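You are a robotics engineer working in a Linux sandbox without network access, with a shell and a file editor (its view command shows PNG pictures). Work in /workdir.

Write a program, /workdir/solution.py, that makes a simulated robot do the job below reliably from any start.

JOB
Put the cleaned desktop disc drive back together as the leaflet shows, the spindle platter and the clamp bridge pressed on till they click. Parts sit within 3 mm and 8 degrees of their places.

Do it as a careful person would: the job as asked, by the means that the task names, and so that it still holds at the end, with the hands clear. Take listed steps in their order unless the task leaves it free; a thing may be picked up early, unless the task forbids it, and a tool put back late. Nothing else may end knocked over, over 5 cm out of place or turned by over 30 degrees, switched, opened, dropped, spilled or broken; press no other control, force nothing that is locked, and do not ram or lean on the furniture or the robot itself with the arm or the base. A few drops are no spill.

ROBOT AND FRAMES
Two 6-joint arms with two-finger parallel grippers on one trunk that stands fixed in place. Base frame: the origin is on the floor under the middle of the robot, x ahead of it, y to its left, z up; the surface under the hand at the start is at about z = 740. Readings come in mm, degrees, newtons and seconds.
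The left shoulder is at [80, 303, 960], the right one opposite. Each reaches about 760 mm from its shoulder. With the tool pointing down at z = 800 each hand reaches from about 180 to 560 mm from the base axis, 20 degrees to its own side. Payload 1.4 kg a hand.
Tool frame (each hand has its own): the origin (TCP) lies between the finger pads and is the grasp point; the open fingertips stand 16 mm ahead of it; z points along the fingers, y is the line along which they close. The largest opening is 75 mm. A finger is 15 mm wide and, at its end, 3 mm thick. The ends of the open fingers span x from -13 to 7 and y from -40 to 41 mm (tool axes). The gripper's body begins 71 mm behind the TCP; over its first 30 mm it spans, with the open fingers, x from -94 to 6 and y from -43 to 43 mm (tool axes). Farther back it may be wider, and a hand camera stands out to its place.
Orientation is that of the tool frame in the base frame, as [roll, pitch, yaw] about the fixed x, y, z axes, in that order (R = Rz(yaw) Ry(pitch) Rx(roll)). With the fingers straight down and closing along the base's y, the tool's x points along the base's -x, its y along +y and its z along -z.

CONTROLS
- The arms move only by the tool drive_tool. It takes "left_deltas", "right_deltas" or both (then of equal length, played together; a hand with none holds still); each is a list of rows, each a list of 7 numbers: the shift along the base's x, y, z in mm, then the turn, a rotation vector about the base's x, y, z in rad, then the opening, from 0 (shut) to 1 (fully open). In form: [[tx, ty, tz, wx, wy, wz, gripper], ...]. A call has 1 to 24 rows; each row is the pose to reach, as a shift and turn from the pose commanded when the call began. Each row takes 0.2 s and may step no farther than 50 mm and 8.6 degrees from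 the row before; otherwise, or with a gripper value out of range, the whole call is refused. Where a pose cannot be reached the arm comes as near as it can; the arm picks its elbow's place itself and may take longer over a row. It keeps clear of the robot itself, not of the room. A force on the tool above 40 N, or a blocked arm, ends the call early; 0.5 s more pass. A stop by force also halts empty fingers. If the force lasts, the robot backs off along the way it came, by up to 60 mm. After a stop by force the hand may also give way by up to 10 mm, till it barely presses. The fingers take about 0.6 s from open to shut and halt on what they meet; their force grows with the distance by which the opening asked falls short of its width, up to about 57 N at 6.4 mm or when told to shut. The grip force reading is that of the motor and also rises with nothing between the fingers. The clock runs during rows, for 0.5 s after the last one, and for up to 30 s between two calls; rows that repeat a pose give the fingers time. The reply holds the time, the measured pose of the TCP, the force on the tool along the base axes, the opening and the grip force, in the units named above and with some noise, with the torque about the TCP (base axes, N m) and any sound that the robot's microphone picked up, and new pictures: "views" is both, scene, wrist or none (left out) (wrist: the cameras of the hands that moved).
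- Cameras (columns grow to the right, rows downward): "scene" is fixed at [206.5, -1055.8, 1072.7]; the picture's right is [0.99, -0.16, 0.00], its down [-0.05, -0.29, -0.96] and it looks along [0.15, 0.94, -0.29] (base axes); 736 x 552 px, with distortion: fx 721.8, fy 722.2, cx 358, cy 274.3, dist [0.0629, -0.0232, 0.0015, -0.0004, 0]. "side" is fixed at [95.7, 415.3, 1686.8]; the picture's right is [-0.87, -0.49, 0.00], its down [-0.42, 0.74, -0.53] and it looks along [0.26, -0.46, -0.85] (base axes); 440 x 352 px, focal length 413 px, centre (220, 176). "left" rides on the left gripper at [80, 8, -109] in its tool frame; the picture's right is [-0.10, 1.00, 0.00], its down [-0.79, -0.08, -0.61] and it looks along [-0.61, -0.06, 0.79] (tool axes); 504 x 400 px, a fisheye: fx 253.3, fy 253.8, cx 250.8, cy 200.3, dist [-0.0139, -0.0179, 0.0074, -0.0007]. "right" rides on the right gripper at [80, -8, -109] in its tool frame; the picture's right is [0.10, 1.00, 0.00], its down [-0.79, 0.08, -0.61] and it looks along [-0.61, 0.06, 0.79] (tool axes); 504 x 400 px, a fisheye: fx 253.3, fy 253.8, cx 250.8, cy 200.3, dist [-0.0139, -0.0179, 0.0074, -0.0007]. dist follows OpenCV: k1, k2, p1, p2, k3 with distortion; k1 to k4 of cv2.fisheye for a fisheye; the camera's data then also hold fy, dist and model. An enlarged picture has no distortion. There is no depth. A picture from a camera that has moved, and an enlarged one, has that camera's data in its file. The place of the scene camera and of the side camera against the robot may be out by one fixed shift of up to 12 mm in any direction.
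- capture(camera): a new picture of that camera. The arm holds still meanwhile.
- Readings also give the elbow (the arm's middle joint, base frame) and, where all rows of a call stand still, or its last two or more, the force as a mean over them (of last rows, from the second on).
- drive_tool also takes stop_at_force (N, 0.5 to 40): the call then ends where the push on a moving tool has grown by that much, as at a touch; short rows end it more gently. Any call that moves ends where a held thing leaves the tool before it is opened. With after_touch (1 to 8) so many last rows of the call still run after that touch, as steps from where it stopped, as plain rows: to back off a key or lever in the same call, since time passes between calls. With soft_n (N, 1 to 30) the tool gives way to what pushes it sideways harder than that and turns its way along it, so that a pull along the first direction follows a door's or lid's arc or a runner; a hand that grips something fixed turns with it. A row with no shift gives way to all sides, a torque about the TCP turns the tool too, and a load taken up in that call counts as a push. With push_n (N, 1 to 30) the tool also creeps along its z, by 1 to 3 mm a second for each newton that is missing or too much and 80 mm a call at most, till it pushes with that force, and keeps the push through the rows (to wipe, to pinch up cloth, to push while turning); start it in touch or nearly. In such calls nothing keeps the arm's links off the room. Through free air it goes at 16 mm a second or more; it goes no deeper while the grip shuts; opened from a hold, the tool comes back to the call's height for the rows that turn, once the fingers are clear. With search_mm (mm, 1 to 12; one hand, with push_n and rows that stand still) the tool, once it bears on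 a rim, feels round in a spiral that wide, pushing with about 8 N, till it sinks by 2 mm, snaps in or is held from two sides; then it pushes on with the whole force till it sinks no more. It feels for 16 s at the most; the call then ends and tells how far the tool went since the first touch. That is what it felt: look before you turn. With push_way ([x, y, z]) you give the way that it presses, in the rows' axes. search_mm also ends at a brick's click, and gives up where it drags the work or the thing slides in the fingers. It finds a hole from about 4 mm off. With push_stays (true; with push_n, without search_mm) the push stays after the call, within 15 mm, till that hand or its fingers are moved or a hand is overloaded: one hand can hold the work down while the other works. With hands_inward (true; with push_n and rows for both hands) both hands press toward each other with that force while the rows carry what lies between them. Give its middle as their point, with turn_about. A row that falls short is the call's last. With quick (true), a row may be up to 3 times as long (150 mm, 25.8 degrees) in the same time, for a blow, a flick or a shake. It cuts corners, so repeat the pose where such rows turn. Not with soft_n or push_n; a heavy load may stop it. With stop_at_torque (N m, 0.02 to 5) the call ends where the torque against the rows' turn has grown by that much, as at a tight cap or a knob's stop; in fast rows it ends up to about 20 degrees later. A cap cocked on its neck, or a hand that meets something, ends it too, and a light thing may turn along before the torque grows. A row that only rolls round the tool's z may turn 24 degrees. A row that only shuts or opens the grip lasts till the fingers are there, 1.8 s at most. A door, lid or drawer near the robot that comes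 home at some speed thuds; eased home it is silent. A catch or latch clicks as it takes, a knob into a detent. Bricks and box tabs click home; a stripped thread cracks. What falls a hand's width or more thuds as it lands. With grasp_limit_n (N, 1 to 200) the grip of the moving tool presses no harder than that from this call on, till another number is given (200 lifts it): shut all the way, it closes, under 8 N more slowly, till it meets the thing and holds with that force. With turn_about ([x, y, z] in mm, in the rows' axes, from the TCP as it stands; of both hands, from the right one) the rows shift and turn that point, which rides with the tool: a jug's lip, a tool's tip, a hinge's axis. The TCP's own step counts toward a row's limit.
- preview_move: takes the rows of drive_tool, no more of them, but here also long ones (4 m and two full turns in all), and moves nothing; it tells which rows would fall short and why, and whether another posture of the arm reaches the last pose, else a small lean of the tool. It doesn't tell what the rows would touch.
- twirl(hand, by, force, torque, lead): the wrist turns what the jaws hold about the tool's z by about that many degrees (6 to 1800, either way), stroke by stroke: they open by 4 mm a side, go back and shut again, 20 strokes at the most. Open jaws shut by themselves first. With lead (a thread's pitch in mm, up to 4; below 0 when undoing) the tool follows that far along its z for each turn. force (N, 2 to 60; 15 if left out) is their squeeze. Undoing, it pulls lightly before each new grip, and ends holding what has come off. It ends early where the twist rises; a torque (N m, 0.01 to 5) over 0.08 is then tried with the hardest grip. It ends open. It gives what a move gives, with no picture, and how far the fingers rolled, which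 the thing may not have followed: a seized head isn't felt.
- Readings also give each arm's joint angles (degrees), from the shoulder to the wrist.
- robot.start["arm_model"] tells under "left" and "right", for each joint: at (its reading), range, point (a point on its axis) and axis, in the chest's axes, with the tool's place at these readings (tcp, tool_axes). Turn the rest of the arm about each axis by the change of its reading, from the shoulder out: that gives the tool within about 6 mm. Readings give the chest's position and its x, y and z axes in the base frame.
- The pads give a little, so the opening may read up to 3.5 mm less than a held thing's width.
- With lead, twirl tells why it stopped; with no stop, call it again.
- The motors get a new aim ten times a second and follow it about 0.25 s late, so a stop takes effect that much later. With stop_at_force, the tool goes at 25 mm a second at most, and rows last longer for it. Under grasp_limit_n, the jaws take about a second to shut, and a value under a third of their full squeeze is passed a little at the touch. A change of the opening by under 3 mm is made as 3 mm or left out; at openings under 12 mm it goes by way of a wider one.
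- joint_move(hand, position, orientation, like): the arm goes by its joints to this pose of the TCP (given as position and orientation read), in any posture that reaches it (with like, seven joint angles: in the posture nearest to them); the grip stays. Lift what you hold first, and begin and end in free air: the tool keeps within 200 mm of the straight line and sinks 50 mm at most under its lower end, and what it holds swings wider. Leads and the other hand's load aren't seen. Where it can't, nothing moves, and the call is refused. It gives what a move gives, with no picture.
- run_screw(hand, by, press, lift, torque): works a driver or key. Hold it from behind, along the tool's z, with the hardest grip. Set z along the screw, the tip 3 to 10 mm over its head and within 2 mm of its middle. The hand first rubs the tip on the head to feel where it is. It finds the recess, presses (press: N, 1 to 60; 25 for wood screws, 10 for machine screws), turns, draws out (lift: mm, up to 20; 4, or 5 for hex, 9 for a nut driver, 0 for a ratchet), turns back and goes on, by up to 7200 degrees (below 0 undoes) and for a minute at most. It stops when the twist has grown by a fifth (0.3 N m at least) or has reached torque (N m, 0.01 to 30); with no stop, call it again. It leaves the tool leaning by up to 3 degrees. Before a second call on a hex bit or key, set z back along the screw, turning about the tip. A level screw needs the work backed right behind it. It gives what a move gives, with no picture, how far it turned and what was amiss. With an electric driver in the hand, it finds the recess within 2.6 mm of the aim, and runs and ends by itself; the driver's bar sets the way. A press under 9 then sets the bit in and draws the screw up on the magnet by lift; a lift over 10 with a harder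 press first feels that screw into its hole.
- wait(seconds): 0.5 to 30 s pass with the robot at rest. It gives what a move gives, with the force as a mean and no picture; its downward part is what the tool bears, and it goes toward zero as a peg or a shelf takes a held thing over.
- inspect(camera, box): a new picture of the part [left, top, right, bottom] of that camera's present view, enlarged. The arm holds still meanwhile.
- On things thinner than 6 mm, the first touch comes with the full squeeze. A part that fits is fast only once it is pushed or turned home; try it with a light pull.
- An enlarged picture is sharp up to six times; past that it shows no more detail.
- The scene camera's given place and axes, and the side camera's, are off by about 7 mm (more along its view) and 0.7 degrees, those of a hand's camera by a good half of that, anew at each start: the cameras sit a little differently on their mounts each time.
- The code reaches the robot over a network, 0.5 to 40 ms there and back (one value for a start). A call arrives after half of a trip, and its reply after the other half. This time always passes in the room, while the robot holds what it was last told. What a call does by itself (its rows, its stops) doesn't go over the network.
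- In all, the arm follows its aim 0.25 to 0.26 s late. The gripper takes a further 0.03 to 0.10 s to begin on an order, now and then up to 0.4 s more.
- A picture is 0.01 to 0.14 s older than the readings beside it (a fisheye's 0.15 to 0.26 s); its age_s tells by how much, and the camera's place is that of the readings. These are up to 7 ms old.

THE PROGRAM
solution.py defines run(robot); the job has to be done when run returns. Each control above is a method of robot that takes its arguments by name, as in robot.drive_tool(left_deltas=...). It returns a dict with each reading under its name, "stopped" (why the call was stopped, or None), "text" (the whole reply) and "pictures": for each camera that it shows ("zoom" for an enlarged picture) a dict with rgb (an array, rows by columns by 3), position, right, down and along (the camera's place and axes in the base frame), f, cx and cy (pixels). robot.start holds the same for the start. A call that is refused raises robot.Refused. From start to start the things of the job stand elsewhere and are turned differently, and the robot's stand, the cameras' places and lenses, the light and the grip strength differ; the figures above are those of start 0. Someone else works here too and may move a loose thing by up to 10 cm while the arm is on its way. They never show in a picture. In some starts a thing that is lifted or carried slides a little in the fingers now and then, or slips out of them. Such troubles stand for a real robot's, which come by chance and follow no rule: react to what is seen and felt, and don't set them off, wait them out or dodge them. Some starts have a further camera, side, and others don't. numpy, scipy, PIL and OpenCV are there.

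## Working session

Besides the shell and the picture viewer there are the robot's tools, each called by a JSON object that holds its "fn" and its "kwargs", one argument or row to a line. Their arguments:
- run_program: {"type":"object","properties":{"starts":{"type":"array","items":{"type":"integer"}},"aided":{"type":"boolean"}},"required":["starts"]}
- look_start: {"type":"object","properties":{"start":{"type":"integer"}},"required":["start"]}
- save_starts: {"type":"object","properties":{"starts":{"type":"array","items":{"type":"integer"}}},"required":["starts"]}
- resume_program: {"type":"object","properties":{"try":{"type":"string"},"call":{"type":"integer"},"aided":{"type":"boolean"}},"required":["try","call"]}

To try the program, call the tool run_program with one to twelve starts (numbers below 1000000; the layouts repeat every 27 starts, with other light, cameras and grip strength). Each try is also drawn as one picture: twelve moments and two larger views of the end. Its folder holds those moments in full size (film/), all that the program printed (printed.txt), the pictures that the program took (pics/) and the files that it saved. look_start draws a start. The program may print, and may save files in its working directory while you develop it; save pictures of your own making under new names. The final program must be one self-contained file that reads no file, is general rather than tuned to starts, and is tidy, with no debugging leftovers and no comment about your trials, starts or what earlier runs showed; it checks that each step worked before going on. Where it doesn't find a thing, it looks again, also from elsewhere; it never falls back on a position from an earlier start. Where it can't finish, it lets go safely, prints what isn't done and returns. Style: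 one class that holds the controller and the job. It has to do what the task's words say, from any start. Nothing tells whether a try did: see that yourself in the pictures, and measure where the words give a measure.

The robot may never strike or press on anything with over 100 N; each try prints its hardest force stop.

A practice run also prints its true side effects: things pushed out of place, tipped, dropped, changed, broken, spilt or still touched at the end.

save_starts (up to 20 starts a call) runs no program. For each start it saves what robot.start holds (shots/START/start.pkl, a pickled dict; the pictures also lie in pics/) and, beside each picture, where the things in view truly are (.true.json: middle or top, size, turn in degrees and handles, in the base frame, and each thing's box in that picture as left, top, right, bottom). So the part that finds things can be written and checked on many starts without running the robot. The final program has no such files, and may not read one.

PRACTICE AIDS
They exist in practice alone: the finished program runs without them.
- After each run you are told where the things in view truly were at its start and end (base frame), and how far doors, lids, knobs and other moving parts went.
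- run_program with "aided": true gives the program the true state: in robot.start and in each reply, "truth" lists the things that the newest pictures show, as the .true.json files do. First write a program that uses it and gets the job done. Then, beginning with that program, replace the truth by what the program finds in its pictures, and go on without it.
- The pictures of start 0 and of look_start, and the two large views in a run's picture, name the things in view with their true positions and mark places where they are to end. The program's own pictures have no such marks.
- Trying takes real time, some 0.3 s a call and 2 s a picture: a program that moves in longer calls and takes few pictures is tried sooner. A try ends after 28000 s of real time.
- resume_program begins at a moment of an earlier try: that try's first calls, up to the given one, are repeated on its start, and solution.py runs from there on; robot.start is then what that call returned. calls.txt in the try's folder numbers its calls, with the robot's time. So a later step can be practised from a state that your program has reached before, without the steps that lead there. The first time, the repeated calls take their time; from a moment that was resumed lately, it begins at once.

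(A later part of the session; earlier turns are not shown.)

```bash
cd /workdir; for s in 6 33 60; do echo -- $s; grep -E "^==" runs/045_start$s/log.txt | cut -d' ' -f2-5 | tr '\n' ';'; echo;  grep -B11 "Setback" runs/045_start$s/log.txt | cut -c1-125; done; grep -A9 RAKE runs/045_start*/log.txt | cut -d/ -f2- | cut -c10-140
```

```text
-- 6
damper R41 w13 >(578,-176,0);bridge L28 w40 >(362,66,-120);bridge R46 w40 RAKE;bridge R46 w40 >(470,-242,-160);board R20 w26 SEAT;damper R28 w13 SEAT;damper R20 w13 SEAT;damper R35 w13 SEAT;damper R28 w13 SEAT;damper R46 w13 >(362,0,0);damper L10 w13 SEAT;damper R20 w13 SEAT;
  offset [ -0.   -0.3   0.3   0.1   0.  107.4] [-1.1, -1.1, 0.7]
   f146 r chassis m=0.90 n=548 s=1.1 [-0.5 -0.   0.6] [0.1 0.1 0.1]
   f147 r board m=0.98 n=303 s=1.0 [-0.5 -0.1  0.7] [0.1 0.1 0.1]
   f148 r damper m=0.98 n=166 s=0.4 [-0.  -0.2 -0.1] [ 0.1 -0.5  0. ]
  seated damper [  0.1  -0.3   0.2   0.5  -0.2 107.4]
== damper R20 w13 SEAT [1.7] t=245 real 327 call 230
   f149 r damper m=0.96 n=178 s=0.7 [-0.9  0.  -0.5] [0.1 0.1 0. ]
   f150 r damper m=0.97 n=196 s=1.6 [ 0.4 -1.1  0.2] [-0.1 -0.2 -0. ]
  shut w 10.6 F 8.3
   f151 r damper m=0.82 n=163 s=2.5 [0.7 0.4 2. ] [-0.7 -0.3 -0.2]
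  SLIP damper at [ 576.9 -176.3  759.4]
f151 Setback: the damper has slipped out of the fingers.
--
== damper R28 w13 SEAT [2.2] t=296 real 380 call 283
   f174 r damper m=0.60 n=183 s=0.5 [-0.   0.4 -0.7] [-0.   0.2 -0. ]
   f175 r damper m=0.55 n=201 s=0.6 [-0.3  0.1 -0.2] [ 0.1  0.  -0. ]
  shut w 10.3 F 9.0
   f176 r damper m=0.22 n=154 s=10.1 [5.1 3.3 7.5] [15.7 -3.8 -0.4] REJECT
   f177 r damper m=0.17 n=160 s=9.0 [4.6 2.  6.5] [-0.3  1.7 -0.1] REJECT
   f178 r damper m=0.20 n=157 s=9.6 [4.6 1.9 7.3] [22.8 -6.1  1.3] REJECT
   f179 r damper m=0.20 n=162 s=8.2 [ 3.9 -0.1  7.5] [ 8.4 -0.6  0.7] REJECT
   f180 r damper m=0.24 n=166 s=10.1 [ 3.2 -1.9  7.1] [-14.4   8.   -0.2] REJECT
   f181 r damper m=0.19 n=157 s=11.1 [ 2.  -2.2  7. ] [-22.3   7.1   0.3] REJECT
   f182 r damper m=0.66 n=194 s=0.5 [ 0.2 -1.   1. ] [ 0.2 -0.2 -0. ]
f182 Setback: the damper was not gripped well.
-- 33
damper R41 w13 >(578,-176,0);bridge L28 w40 >(362,66,-120);bridge R46 w40 RAKE;bridge R46 w40 >(578,-440,140);bridge R50 w40 RAKE;bridge R50 w40 >(362,66,-100);chassis R10 w14 >(470,-88,-80);board R10 w26 SEAT;damper R20 w13 SEAT;damper R20 w13 SEAT;damper R35 w13 SEAT;damper R46 w13 >(470,-198,0);damper R0 w13 SEAT;damper R0 w13 >(452,-198,0);damper R10 w13 SEAT;
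   f100 r bridge m=0.17 n=602 s=17.9 [  0.9 -11.2  11.6] [-2.2 10.9  5. ] REJECT
   f101 r bridge m=0.70 n=710 s=4.6 [ 4.4  0.1 -0.9] [ 0.1 -0.2 -0.1] REJECT
   f102 r bridge m=0.74 n=690 s=1.1 [ 0.2  0.1 -0.9] [-0.1 -0.4 -0.1]
   f103 r bridge m=0.53 n=532 s=28.8 [  8.2   5.2 -16.3] [  1.4 -22.8  -5.2] REJECT
  picked w 38.8 F 56.0 [-0.9  0.  -2.1] [-0.1 -0.2  0.1]
   f104 r bridge m=0.30 n=607 s=44.0 [ 1.6  2.3 -6.1] [-1.9 -5.7 -2.4] REJECT
   f105 r bridge m=0.33 n=694 s=11.2 [ 0.2  0.9 -1.2] [-0.2  1.2 -0.3] REJECT
   f106 r bridge m=0.10 n=486 s=74.5 [-2.7  7.6  8.6] [-3.5 16.7 -5.5] REJECT
   f107 r bridge m=0.17 n=521 s=46.2 [-1.1  6.8  5.7] [ 3.1 11.4 -6.2] REJECT
   f108 r bridge m=0.16 n=494 s=116.2 [ 11.1   0.2 -11.4] [  0.6 -23.6  -9.1] REJECT
   f109 r bridge m=0.37 n=433 s=118.9 [  7.    4.3 -13.4] [  0.6 -23.1  -5.8] REJECT
f109 Setback: the bridge has slid in the fingers.
--
   f228 r damper m=0.39 n=149 s=4.3 [ 1.3  0.8 -1. ] [-0.1 -0.1 -0.1] REJECT
   f229 r damper m=0.40 n=153 s=12.4 [-0.1 -1.1  1. ] [ 1.8 22.  -1.1] REJECT
  picked w 10.2 F 24.4 [1.  0.  2.1] [ 0.1 -0.2 -0.2]
   f230 r chassis m=0.94 n=752 s=0.8 [ 1.1 -0.5 -0.6] [-0.1 -0.2  0. ]
   f231 r board m=0.96 n=127 s=1.3 [ 1.2 -0.6 -0.5] [-0.2 -0.5  0.3]
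   f232 r damper m=0.44 n=154 s=10.5 [ 3.  -1.  -1.6] [ -1.8 -20.6  -0.4]
   f233 r damper m=0.30 n=170 s=6.4 [-0.1  0.9  0.5] [ 0.4 -0.3 -0.1]
   f234 r damper m=0.48 n=192 s=9.3 [-0.1  0.7  3.3] [  9.7 -21.5   1.6] REJECT
   f235 r damper m=0.47 n=144 s=10.6 [ 4.1 -0.6 -2. ] [ -1.2 -26.1  -0.6] REJECT
   f236 r damper m=0.41 n=173 s=8.2 [ 2.4 -0.  -0.4] [  4.9 -20.7  -0.5] REJECT
   f237 r damper m=0.45 n=171 s=7.4 [-0.8 -0.4  0.7] [ 7.9  3.1 -2.1] REJECT
f237 Setback: the damper has slid in the fingers.
-- 60
damper R41 w13 >(578,-198,0);damper R46 w13 >(578,-198,0);bridge L28 w40 >(380,66,-120);bridge R46 w40 RAKE;bridge R46 w40 >(470,-264,180);chassis R10 w14 >(452,-88,-40);board R10 w26 SEAT;damper R0 w13 SEAT;damper R20 w13 SEAT;damper R35 w13 >(470,-220,0);damper R0 w13 SEAT;damper R46 w13 >(470,-220,0);damper R0 w13 SEAT;
== damper R41 w13 >(578,-198,0) [3.7] t=57 real 149 call 99
   f082 r damper m=0.96 n=160 s=0.9 [ 1.  -1.5 -0.5] [-0.  -0.5  0. ]
   f083 r damper m=0.92 n=196 s=0.7 [-0.1  0.4  0.1] [ 0.1 -0.4 -0. ]
  shut w 11.2 F 13.0
   f084 r damper m=0.32 n=164 s=5.3 [-1.1  1.   4.7] [ 0.2  3.7 -0. ]
   f085 r damper m=0.35 n=154 s=5.1 [0.4 1.2 4.2] [-0.3  2.1  0.1]
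   f086 r damper m=0.25 n=156 s=6.6 [1.4 1.1 4.5] [  0.7 -17.   -0.3] REJECT
   f087 r damper m=0.29 n=164 s=6.1 [-1.6  0.9  5.2] [3.4 6.4 0.4] REJECT
   f088 r damper m=0.24 n=148 s=10.1 [-4.5  0.1  4.6] [ 1.3 26.  -0.5] REJECT
   f089 r damper m=0.24 n=160 s=2.7 [0.1 1.6 1.8] [ 1.   3.8 -0.5] REJECT
   f090 r damper m=0.96 n=179 s=0.7 [0.2 1.9 1. ] [-0.1 -0.4 -0. ]
f090 Setback: the damper was not gripped well.
33/log.txt:== bridge R46 w40 RAKE [4.2] t=119 real 193 call 138
33/log.txt-   f096 r bridge m=0.78 n=605 s=1.0 [-0.1 -0.7 -0.1] [-0.5  0.   0.5]
33/log.txt-   f097 r bridge m=0.80 n=755 s=3.0 [-2.7  0.3 -0.6] [-0.4 -0.4  0. ]
33/log.txt-  shut w 38.8 F 56.2
33/log.txt-   f098 r bridge m=0.74 n=690 s=1.1 [ 0.2  0.1 -0.9] [-0.1 -0.4 -0.1]
33/log.txt-   f099 r bridge m=0.74 n=690 s=1.1 [ 0.2  0.1 -0.9] [-0.1 -0.4 -0.1]
33/log.txt-   f100 r bridge m=0.17 n=602 s=17.9 [  0.9 -11.2  11.6] [-2.2 10.9  5. ] REJECT
33/log.txt-   f101 r bridge m=0.70 n=710 s=4.6 [ 4.4  0.1 -0.9] [ 0.1 -0.2 -0.1] REJECT
33/log.txt-   f102 r bridge m=0.74 n=690 s=1.1 [ 0.2  0.1 -0.9] [-0.1 -0.4 -0.1]
33/log.txt-   f103 r bridge m=0.53 n=532 s=28.8 [  8.2   5.2 -16.3] [  1.4 -22.8  -5.2] REJECT

33/log.txt:== bridge R50 w40 RAKE [4.8] t=169 real 233 call 163
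33/log.txt-   f112 r bridge m=0.87 n=693 s=0.7 [ 0.5 -0.7 -0.3] [-0.1 -0.1  0.1]
33/log.txt-   f113 r bridge m=0.86 n=748 s=1.1 [ 0.5  0.7 -0.1] [ 0.2  0.1 -0.1]
33/log.txt-  shut w 39.1 F 55.6
33/log.txt-   f114 r bridge m=0.86 n=682 s=0.6 [-0.1 -0.1 -0.4] [ 0.1 -0.1  0.6]
33/log.txt-  picked w 39.1 F 56.0 [-0.1 -0.5 -0.7] [0.2 0.  0.8]
33/log.txt-   f115 r bridge m=0.26 n=663 s=33.0 [-0.3  2.4 -4.4] [ 2.6  0.1 -0.3] REJECT
33/log.txt-   f116 r bridge m=0.60 n=683 s=0.9 [ 0.2  0.  -0.1] [ 0. -0. -0.]
33/log.txt-   f117 r bridge m=0.24 n=274 s=68.0 [ 6.4  2.8 36.6] [ 2.1 30.5 -3.3] REJECT
33/log.txt-   f118 r bridge m=0.27 n=488 s=26.5 [2.1 4.6 4. ] [ 1.   4.1 -4.5] REJECT

6/log.txt:== bridge R46 w40 RAKE [4.4] t=117 real 193 call 131
6/log.txt-   f094 r bridge m=0.74 n=623 s=1.2 [-1.5 -2.2  0.5] [-0.5 -0.   0.8]
6/log.txt-   f095 r bridge m=0.79 n=744 s=2.8 [-2.8 -0.8 -0.7] [-0.3 -0.3  0.2]
6/log.txt-  shut w 39.1 F 56.0
6/log.txt-   f096 r bridge m=0.71 n=700 s=0.9 [-0.7  0.2  0.4] [-0.2 -0.1  0.2]
6/log.txt-   f097 r bridge m=0.71 n=700 s=0.9 [-0.7  0.2  0.4] [-0.2 -0.1  0.2]
6/log.txt-   f098 r bridge m=0.17 n=478 s=32.9 [ 4.   1.8 26. ] [ 0.5 20.2 -1.7] REJECT
6/log.txt-   f099 r bridge m=0.68 n=713 s=3.8 [3.9 0.2 0.4] [-0.1  0.2  0.1] REJECT
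6/log.txt-   f100 r bridge m=0.21 n=228 s=12.0 [ 0.4 -3.4  8. ] [ 1.5 -7.7 -1.3] REJECT
6/log.txt-   f101 r bridge m=0.27 n=189 s=26.0 [  6.    4.6 -19.6] [  0.4 -15.5  -3.9] REJECT

60/log.txt:== bridge R46 w40 RAKE [4.7] t=130 real 210 call 151
60/log.txt-   f107 r bridge m=0.70 n=643 s=1.4 [-4.1  0.9  1.4] [-0.5  0.2 -0. ]
60/log.txt-   f108 r bridge m=0.64 n=800 s=1.0 [ 0.8  0.2 -0.3] [-0.  -0.2 -0.1] REJECT
60/log.txt-   f109 r bridge m=0.76 n=742 s=2.7 [-2.9  0.1 -0. ] [-0.2 -0.4  0. ]
60/log.txt-  shut w 39.3 F 55.8
60/log.txt-   f110 r bridge m=0.71 n=703 s=0.9 [-1.   0.2  0.3] [ 0.1 -0.2  0.3]
60/log.txt-   f111 r bridge m=0.71 n=703 s=0.9 [-1.   0.2  0.3] [ 0.1 -0.2  0.3]
60/log.txt-   f112 r bridge m=0.23 n=349 s=33.9 [ 2.2 -6.4 31.5] [-3.7 26.   6.9] REJECT
60/log.txt-   f113 r bridge m=0.64 n=712 s=2.4 [3.1 0.2 0.3] [0.4 0.1 0.2] REJECT
60/log.txt-   f114 r bridge m=0.71 n=703 s=0.8 [-1.   0.2  0.3] [ 0.  -0.2  0.3]
```

```bash
cd /workdir && ls && wc -l src/*.py && cat dev/build.py
```

```text
dev
pics
runs
shots
solution.py
src
src_old_1
src_old_2
src_old_3
src_old_4
src_old_5
src_old_6
src_old_7
src_old_8
start0
view
   210 src/a_geom.py
   176 src/b_parts.py
   206 src/c_fit.py
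   184 src/d_arm.py
   121 src/e_space.py
    83 src/e_spot.py
   212 src/f_core.py
    90 src/g_move.py
   180 src/h_find.py
   168 src/i_plan.py
   245 src/j_handle.py
   105 src/k_job.py
  1980 total
import sys,glob
src=''.join(open(f).read() for f in sorted(glob.glob('/workdir/src/[a-z]_*.py')))
for extra in sys.argv[1:]: src+='\n\n'+open('/workdir/dev/'+extra+'.py').read()
open('/workdir/solution.py','w').write(src); compile(src,'solution.py','exec'); print(len(src.splitlines()),'lines')
```

```bash
cd /workdir && cat src/a_geom.py src/b_parts.py
```

```text
import contextlib
import functools
import itertools
from types import SimpleNamespace as Record

import cv2
import numpy as np
from scipy import ndimage
from scipy.linalg import block_diag
from scipy.spatial.transform import Rotation


# ---------------------------------------------------------------- rigid poses

def rotation(vector):
    return cv2.Rodrigues(np.asarray(vector, float))[0]


def rotation_vector(matrix):
    if np.trace(matrix) > 2.999:
        skew = matrix - matrix.T
        return np.array([skew[2, 1], skew[0, 2], skew[1, 0]]) / 2
    return Rotation.from_matrix(matrix).as_rotvec()


def pose(position=(0, 0, 0), axes=None, yaw=0.0):
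    """4x4 pose from a position and either its axes or a yaw in degrees."""
    matrix = np.eye(4)
    matrix[:3, :3] = rotation([0, 0, np.radians(yaw)]) if axes is None else axes
    matrix[:3, 3] = position
    return matrix


def inverse(matrix):
    return pose(-matrix[:3, :3].T @ matrix[:3, 3], matrix[:3, :3].T)


def apply(matrix, points):
    return np.asarray(points, float) @ matrix[:3, :3].T + matrix[:3, 3]


def nudged(matrix, step):
    """The pose shifted and turned by a 6-vector given in its own axes."""
    return matrix @ pose(step[:3], rotation(step[3:]))


def step_between(first, second):
    relative = inverse(first) @ second
    return np.r_[relative[:3, 3], rotation_vector(relative[:3, :3])]


def shifted(matrix, shift):
    return pose(matrix[:3, 3] + shift, matrix[:3, :3])


def yaw_of(matrix):
    return np.degrees(np.arctan2(matrix[1, 0], matrix[0, 0]))


def tilt_of(matrix):
    return np.degrees(np.arccos(np.clip(matrix[2, 2], -1, 1)))


def unit(vectors):
    return vectors / (np.linalg.norm(vectors, axis=-1, keepdims=True) + 1e-12)


def spread(shift, turn):
    """Pose covariance from standard deviations in mm and degrees."""
    return np.diag(np.r_[np.ones(3) * shift, np.ones(3) * np.radians(turn)] ** 2)


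# ---------------------------------------------------------------- solid models

BLOCK_EDGES = np.array([(0, 1), (1, 2), (2, 3), (3, 0), (4, 5), (5, 6), (6, 7), (7, 4),
                        (0, 4), (1, 5), (2, 6), (3, 7)])
BLOCK_FACES = np.array([(0, 3, 2), (4, 5, 6), (0, 1, 5), (1, 2, 6), (2, 3, 7), (3, 0, 4)])


def block(x, y, z, colour, top_x=None, top_y=None, frame=np.eye(4), edges=True):
    """A box, tapered where its top face has a span of its own."""
    def face(xs, ys, height):
        (x0, x1), (y0, y1) = sorted(xs), sorted(ys)
        return [(x0, y0, height), (x1, y0, height), (x1, y1, height), (x0, y1, height)]
    corners = face(x, y, z[0]) + face(top_x or x, top_y or y, z[1])
    return Record(corners=apply(frame, corners), colour=colour, edges=edges)


def cone(centre, z, radius, colour, top=None, edges=True):
    """An upright cylinder, or a cone where its top has a radius of its own."""
    shape = (*centre, *z, radius, radius if top is None else top)
    return Record(shape=shape, colour=colour, edges=edges)


def disc(centre, z, radius, colour):
    """A painted circle or the mouth of a hole."""
    return cone(centre, (z - 0.02, z + 0.02), radius, colour)


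def model(*solids, grain=0.0, window=None):
    """Solids made ready for ray casting.

    grain: the pitch of any teeth on their edges; window: the corners of a cut through the round ones.
    """
    blocks = [s for s in solids if hasattr(s, 'corners')]
    cones = [s for s in solids if hasattr(s, 'shape')]
    corners = np.array([s.corners for s in blocks]).reshape(-1, 8, 3)
    a, b, c = (corners[:, BLOCK_FACES[:, i]] for i in range(3))
    normals = unit(np.cross(b - a, c - b))
    shapes = np.array([s.shape for s in cones], float).reshape(-1, 6)
    points = [corners.reshape(-1, 3)]
    for x, y, z0, z1, r0, r1 in shapes:
        points.append([(x + r * np.cos(t), y + r * np.sin(t), z)
                       for z, r in ((z0, r0), (z1, r1)) for t in np.arange(12) * np.pi / 6])
    points = np.vstack(points)
    low, high = points.min(0), points.max(0)
    return Record(
        normals=normals, offsets=(normals * a).sum(-1), shapes=shapes, points=points, grain=grain, window=window,
        stretch=np.eye(3), shrink=np.eye(3), vagueness=0.04 + 0.04 * grain,
        colours=np.array([s.colour for s in blocks + cones], float),
        segments=corners[[s.edges for s in blocks]][:, BLOCK_EDGES].reshape(-1, 2, 3),
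        outlined=shapes[[s.edges for s in cones]], low=low, high=high, centre=(low + high) / 2,
        radius=np.linalg.norm(points - (low + high) / 2, axis=1).max())


def cast_on_model(body, origin, rays):
    """Distance, solid and surface normal where unit rays first meet a model."""
    origin, rays = body.shrink @ origin, rays @ body.shrink.T
    index, distances = np.arange(len(rays)), []
    with np.errstate(divide='ignore', invalid='ignore'):
        if len(body.normals):
            slope = (body.normals.reshape(-1, 3) @ rays.T).reshape(-1, 6, len(rays))
            reach = (body.offsets - body.normals @ origin)[:, :, None] / slope
            entry = np.where(slope < 0, reach, -np.inf)
            enter, leave = entry.max(1), np.where(slope >= 0, reach, np.inf).min(1)
            distances.append(np.where((enter < leave) & (enter > 0), enter, np.inf))
        if len(body.shapes):
            x, y, z0, z1, r0, r1 = body.shapes.T[:, :, None]
            taper = (r1 - r0) / (z1 - z0)
            ox, oy, radius = origin[0] - x, origin[1] - y, r0 + taper * (origin[2] - z0)
            a = rays[:, 0] ** 2 + rays[:, 1] ** 2 - (taper * rays[:, 2]) ** 2
            b = ox * rays[:, 0] + oy * rays[:, 1] - radius * taper * rays[:, 2]
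            c = ox ** 2 + oy ** 2 - radius ** 2
            ta, tb = (z0 - origin[2]) / rays[:, 2], (z1 - origin[2]) / rays[:, 2]
            near, far = np.minimum(ta, tb), np.maximum(ta, tb)
            on_cap = (a * near + 2 * b) * near + c <= 0
            side = (-b - np.sqrt(b * b - a * c)) / a
            hit = np.where(on_cap, near, np.where((side > near) & (side < far), side, np.inf))
            if body.window:
                spots = origin[:2] + hit[..., None] * rays[:, :2]
                hit[((spots > body.window[0]) & (spots < body.window[1])).all(2)] = np.inf
            distances.append(np.where(hit > 0, hit, np.inf))
    distances = np.vstack(distances)
    solid = distances.argmin(0)
    distance = distances[solid, index]
    normals = np.zeros((len(rays), 3))
    on_block = (solid < len(body.normals)) & np.isfinite(distance)
    if on_block.any():
        k = solid[on_block]
        normals[on_block] = body.normals[k, entry[k, :, index[on_block]].argmax(1)]
    on_cone = (solid >= len(body.normals)) & np.isfinite(distance)
    if on_cone.any():
        k = solid[on_cone] - len(body.normals)
        outward = unit((origin + rays[on_cone] * distance[on_cone, None])[:, :2] - body.shapes[k, :2])
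        normals[on_cone] = np.where(on_cap[k, index[on_cone], None],
                                    -np.sign(rays[on_cone, 2:]) * [0, 0, 1],
                                    unit(np.c_[outward, -taper[k, 0]]))
    return distance, solid, normals


def cast(scene, rays):
    """Distance, log colour and owner seen along rays; scene = [(model, pose in the camera)]."""
    distance = np.full(len(rays), np.inf)
    colour = np.tile(np.array(TABLE_BLUE, float), (len(rays), 1))
    owner = np.full(len(rays), -1)
    for number, (body, place) in enumerate(scene):
        centre = apply(place, body.centre)
        near = np.flatnonzero(centre @ centre - (rays @ centre) ** 2 < (body.radius + 1) ** 2)
        if len(near):
            found, solid, normals = cast_on_model(body, inverse(place)[:3, 3], rays[near] @ place[:3, :3])
            front = found < distance[near]
            shade = 0.6 + 0.4 * np.abs(normals[front, 2:])
            distance[near[front]] = found[front]
            colour[near[front]] = body.colours[solid[front]] * shade
            owner[near[front]] = number
    return distance, np.log(colour + DARK_LEVEL), owner


def outline(body, eye, spacing):
    """Points and tangents on every edge and silhouette line of a model seen from eye."""
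    eye, segments, points, tangents = body.shrink @ eye, [body.segments], [], []
    for x, y, z0, z1, r0, r1 in body.outlined:
        for z, r in ((z1, r1), (z0, r0))[:1 + (z1 - z0 > 0.1)]:
            count = int(max(2 * np.pi * r / spacing, 4 * r ** 0.5))
            angle = (np.arange(count) + 0.5) * 2 * np.pi / max(count, 1)
            points.append(np.c_[x + r * np.cos(angle), y + r * np.sin(angle), np.full(count, z)])
            tangents.append(np.c_[-np.sin(angle), np.cos(angle), np.zeros(count)])
        ratio = (r0 + (r1 - r0) / (z1 - z0) * (eye[2] - z0)) / (np.hypot(eye[0] - x, eye[1] - y) + 1e-9)
        if z1 - z0 > 0.5 and abs(ratio) < 1:
            for angle in np.arctan2(eye[1] - y, eye[0] - x) + np.arccos(ratio) * np.array([-1, 1]):
                segments.append([[(x + r * np.cos(angle), y + r * np.sin(angle), z)
                                  for z, r in ((z0, r0), (z1, r1))]])
    segments = np.vstack(segments)
    run = segments[:, 1] - segments[:, 0]
    counts = np.floor(np.linalg.norm(run, axis=1) / spacing + 0.63).astype(int)
    which = np.repeat(np.arange(len(run)), counts)
    along = (np.arange(len(which)) - np.repeat(np.cumsum(counts) - counts, counts) + 0.5) / counts[which]
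    points.append(segments[which, 0] + run[which] * along[:, None])
    tangents.append(unit(run[which]))
    return np.vstack(points) @ body.stretch.T, np.vstack(tangents) @ body.stretch.T


# ---------------------------------------------------------------- the drive's parts
# Lengths are in mm. Each model stands on its origin; the chassis has its gears towards -y.

TABLE_Z = 740.0
TABLE_BLUE, PINK = (85, 120, 150), (165, 100, 112)
BLACK, DARK, HOLE = (42, 42, 43), (56, 56, 57), (40, 52, 64)
GREY, STEEL, WHITE, BEIGE = (105, 110, 114), (150, 153, 156), (200, 204, 195), (172, 172, 152)
RED, ORANGE, YELLOW, GOLD = (175, 50, 48), (195, 105, 35), (195, 165, 40), (175, 140, 60)
GREEN, BLUE, LENS = (45, 105, 62), (35, 75, 150), (70, 150, 205)

POSTS = [(x, y) for y in (62, -22) for x in (-38, 38)]
GEARS = {'yellow gear': (24, 14, YELLOW), 'red gear': (-2, 10, RED), 'white gear': (-32, 18, WHITE)}
GEAR_ROW, SPINDLE_ROW = -58.1, -8


def dim(colour, share):
    return tuple(share * np.array(colour))


def pin(centre, foot, shoulder, tip, radius, colour):
    return [cone(centre, (foot, shoulder), radius, colour),
            cone(centre, (shoulder, tip), radius, colour, top=0.3 * radius)]


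def chassis_model():
    solids = [block((-73, 73), (-85, 85), (0.6, 3), STEEL),
              block((-58.2, 58.2), (-85, -82.2), (3, 25.6), BLACK),
              block((-73, 73), (82, 85), (3, 30.7), BLACK),
              block((-73, 73), (82, 85), (30.7, 33.6), BLACK, top_y=(84.8, 85))]
    for side in (-1, 1):
        solids.append(block((side * 58.2, side * 73), (-85, 82), (3, 26.4), BLACK))
        for span, top in (((-76.1, -62.1), 33.7), ((-28.1, 12), 36.6), ((60, 76), 33.7)):
            solids += [block((side * 65.1, side * 73), span, (26.4, top - 3.5), BLACK),
                       block((side * 65.1, side * 73), span, (top - 3.5, top), BLACK,
                             top_x=(side * 66.8, side * 73))]
        solids += pin((side * 69.5, SPINDLE_ROW), 36.6, 40.6, 43.8, 1.7, STEEL)
        solids.append(block((side * 12, side * 24), (-8, 46), (3, 3.3), DARK))
        solids += pin((side * 20, 40), 3.3, 7.6, 11.4, 1.7, BLACK)
    for post in POSTS:
        solids += [cone(post, (3, 3.6), 5.45, BLACK)] + pin(post, 3.6, 16.4, 21.3, 2.5, BLACK)
    for x, radius, colour in GEARS.values():
        centre = (x, GEAR_ROW)
        solids += [disc(centre, 3.02, 0.91 * radius, colour), cone(centre, (3, 3.6), 4.9, BLACK)]
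        solids += pin(centre, 3.6, 17.7, 21.8, 2.0, GREY)
    return model(*solids)


def board_model():
    solids = [block((-26.8, 26.8), (-29.8, 29.8), (0, 1.6), GREEN), block((-13, 13), (-8, 6), (1.6, 8), WHITE),
              block((-9, 9), (14.1, 24.9), (1.6, 3), BLACK), block((-8, 8), (-26, -12), (1.6, 3), BLACK)]
    for x in (-20, 20):
        solids += [disc((x, 20), 1.8, 4.5, WHITE), disc((x, 20), 1.83, 2.3, HOLE)]
    return model(*solids)


def damper_model():
    return model(cone((0, 0), (0.2, 3.1), 6.5, BLUE), cone((0, 0), (3.1, 5.9), 5.5, BLUE, edges=False),
                 cone((0, 0), (5.9, 8.7), 6.5, BLUE), disc((0, 0), 9, 2.93, dim(BLUE, 0.3)))


def gear_model(radius, colour):
    teeth = np.add(dim(colour, 0.5), dim(TABLE_BLUE, 0.4))
    return model(cone((0, 0), (0, 5), radius + 1.55, teeth), disc((0, 0), 5, radius + 0.1, colour),
                 cone((0, 0), (5, 14.7), 6.5, colour), disc((0, 0), 15, 2.35, dim(colour, 0.25)), grain=3.3)


def deck_model():
    solids = [block((-47.8, 47.8), (-50.8, 50.8), (0.6, 1.2), STEEL),
              cone((0, -27), (1.2, 8.75), 13, dim(STEEL, 0.75)), *pin((0, -27), 8.75, 14.3, 16.2, 1.5, STEEL),
              block((-14, 14), (-4, 40), (1.2, 1.4), DARK),
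              block((-22, 22), (-7.9, -5), (1.2, 6.55), BLACK), block((-22, 22), (41.1, 44), (1.2, 6.55), BLACK)]
    solids += [disc((x, y - 19), 1.2, 3.26, HOLE) for x, y in POSTS]
    solids += [block((x - 1.4, x + 1.4), (-5, 41.1), (3, 5.6), STEEL, edges=False) for x in (-17, 17)]
    return model(*solids)


def platter_model():
    return model(cone((0, 0), (0, 7), 14, dim(BLACK, 0.8), edges=False), disc((0, 0), 0.1, 14, dim(BLACK, 0.8)),
                 disc((0, 0), 7.2, 13.64, dim(GREY, 0.8)), disc((0, 0), 7.25, 10.45, BLACK),
                 cone((0, 0), (8.4, 11), 7.33, GOLD, top=5))


def pickup_model():
    return model(block((-22, 22), (-11, 11), (3.6, 8.6), GREY),
                 block((-13.5, 13.5), (-10.9, 10.9), (0, 3.6), GREY, top_x=(-15, 15), edges=False),
                 block((-7.05, 7.05), (-7.05, 7.05), (8.6, 9.55), BLACK), disc((0, 0), 9.7, 2.83, LENS),
                 block((11.1, 21.7), (-9.1, 9.1), (8.6, 9.1), ORANGE))


def loader_model():
    plate, (left, right), (front, rear) = (7.4, 13), (-25.8, 25.8), (-29.35, 68.05)
    rings = [disc((0, -3.5), 13 + 0.03 * layer, radius, dim(BEIGE, shade))
             for layer, (radius, shade) in enumerate([(61.4, 0.7), (60.5, 0.93), (41.1, 0.75), (40.5, 0.93)])]
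    return model(block((-63.85, 63.85), (-84.35, -81.05), (0.8, 18.9), BEIGE),
                 block((left, right), (-81.05, front), plate, BEIGE), block((left, right), (rear, 85), plate, BEIGE),
                 block((-64, left), (-81.05, 85), plate, BEIGE), block((right, 64), (-81.05, 85), plate, BEIGE),
                 *rings, window=((left, front), (right, rear)))


def bridge_model():
    solids = [block((-73, 73), (-20, 20), (1.2, 1.5), STEEL), disc((0, 0), 1.5, 13.95, dim(PINK, 0.8))]
    for side in (-1, 1):
        solids += [block((-61.9, 61.9), (side * 18.55, side * 20), (1.5, 7.25), STEEL),
                   disc((side * 69.45, 0), 1.5, 2.4, HOLE)]
    return model(*solids)


def clamp_model():
    return model(cone((0, 0), (0, 3.6), 11, GREY, top=13, edges=False), cone((0, 0), (3.6, 11.1), 16.5, ORANGE),
                 cone((0, 0), (11.1, 12.1), 16.5, ORANGE, top=15.7), disc((0, 0), 12.1, 6, dim(STEEL, 0.85)))


def gripper_model(opening):
    """The fingers and their carriage in the tool's frame."""
    solids = [block((-94, 6.5), (-43, 43), (-101, -56), DARK, edges=False)]
    sections = [(16, -5.7, 2.9), (-10, -24.4, 7.4), (-30, -38.8, 15.4), (-56, -94, 22)]
    for side, ((z1, x1, t1), (z0, x0, t0)) in itertools.product((-1, 1), zip(sections, sections[1:])):
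        inner = side * opening / 2
        solids.append(block((x0, 6.5), (inner, inner + side * t0), (z0, z1), DARK,
                            top_x=(x1, 6.5), top_y=(inner, inner + side * t1), edges=z0 > -50))
    return model(*solids)


def grip(point, across, width, cost=0.0):
    """Where the fingertips reach down to, the yaw of their closing line and the width they meet."""
    return Record(point=np.array(point, float), across=across, width=width, cost=cost)


def kind(name, body, grips, seats, entry=0, turns=(0,), squeeze=200, rest=0, slant=0.3, base='chassis',
         clicks=False, slides=False, match=0.7, lead=(0, 0, 0), proud=2.5):
    """A kind of part.

    seats: its places on the base part; entry: the height over a seat at which it is still free;
    turns: the yaws at which it looks the same, None if round; rest: the height of its pad, if any;
    slant: how far from level it may lie; squeeze: the force in N that it is gripped with, at most;
    match: the least share of its edges that a picture must show; lead: its offset on the way in;
    proud: how high over its seat it may stay until it is let go; slides: nothing holds it to its place.
    """
    return Record(name=name, body=body, grips=grips, seats=[pose(seat) for seat in seats], entry=entry,
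                  turns=turns, squeeze=squeeze, soft=squeeze < 20, rest=rest, slant=slant, base=base,
                  clicks=clicks, slides=slides, match=match, lead=np.array(lead, float), proud=proud,
                  lie=spread((0, 0, 5 if rest else 0.3), (slant, slant, 0)))


def drive_parts():
    """The chassis and then the kinds of part in the leaflet's order."""
    walls = [grip((x, y, 11), 0, 14.8, cost=abs(y) / 60) for x in (-65.6, 65.6) for y in (-42, 0, 36)]
    walls += [grip((0, y, 11), 90, 3, cost=1.0) for y in (-83.6, 83.5)]
    socket = [grip((x, -1, 3.6), 90, 14, cost=0.3 + abs(x) / 8) for x in (0, -8, 8)]
    motor = [grip((0, -27, 2.4), across, 26, cost=0.3 * bool(across)) for across in (0, 25, -25, 50, -50)]
    frame = [grip((x, 18, 2.4), 90, 52, cost=0.5 + abs(x) / 50) for x in (0, -14, 14)]
    strips = [grip((x, y, 8.6), 0, 38.2, cost=0.4) for x in (-44.9, 44.9) for y in (-15, 36)]
    gears = [kind(name, gear_model(radius, colour), [grip((0, 0, 6.8), 0, 13)], [(x, GEAR_ROW, 3.6)],
                  entry=18.2, turns=None, squeeze=25, match=0.5, proud=7) for name, (x, radius, colour) in GEARS.items()]
    return [
        kind('chassis', chassis_model(), walls, []),
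        kind('board', board_model(), [grip((0, -1, 2.8), 0, 26), *socket],
             [(0, 20, 3.3)], entry=8.1, rest=9, slant=1.5),
        kind('damper', damper_model(), [grip((0, 0, 2.5), 0, 13)], [(x, y, 3.6) for x, y in POSTS],
             entry=17.7, turns=None, squeeze=12, match=0.55, proud=7),
        *gears,
        kind('deck', deck_model(), motor + frame + [grip((0, -6.5, 2.4), 0, 44, cost=0.8)],
             [(0, 19, 12.6)], entry=8.7, rest=4, slant=5),
        kind('platter', platter_model(), [grip((0, 0, 2.2), 0, 28)], [(0, -27, 9.5)],
             entry=6.7, turns=None, base='deck', clicks=True, match=0.65),
        kind('pickup', pickup_model(), [grip((0, 0, 2.5), 90, 22), grip((0, 0, 4.4), 0, 44, cost=0.5)],
             [(0, 18.1, 1.4)], entry=4.7, base='deck', slides=True),
        kind('loader', loader_model(), [grip((0, -56.85, 8.6), 90, 55), grip((0, 76.5, 8.6), 90, 17, cost=0.6), *strips],
             [(0, -4.3, 19.3)], entry=10.5, rest=7, slant=1.5, lead=(0, -1.5, 0)),
        kind('bridge', bridge_model(), [grip((x, 0, 1.5), 90, 40, cost=abs(x) ** 0.5 / 5) for x in (0, -25, 25, -50, 50)],
             [(0, SPINDLE_ROW, 36.6)], entry=7.2, turns=(0, 180), rest=9, slant=1.5, clicks=True),
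        kind('clamp', clamp_model(), [grip((0, 0, 5.5), 0, 33)], [(0, 0, -2.1)],
             entry=6, turns=None, base='bridge', proud=3.5),
    ]
```

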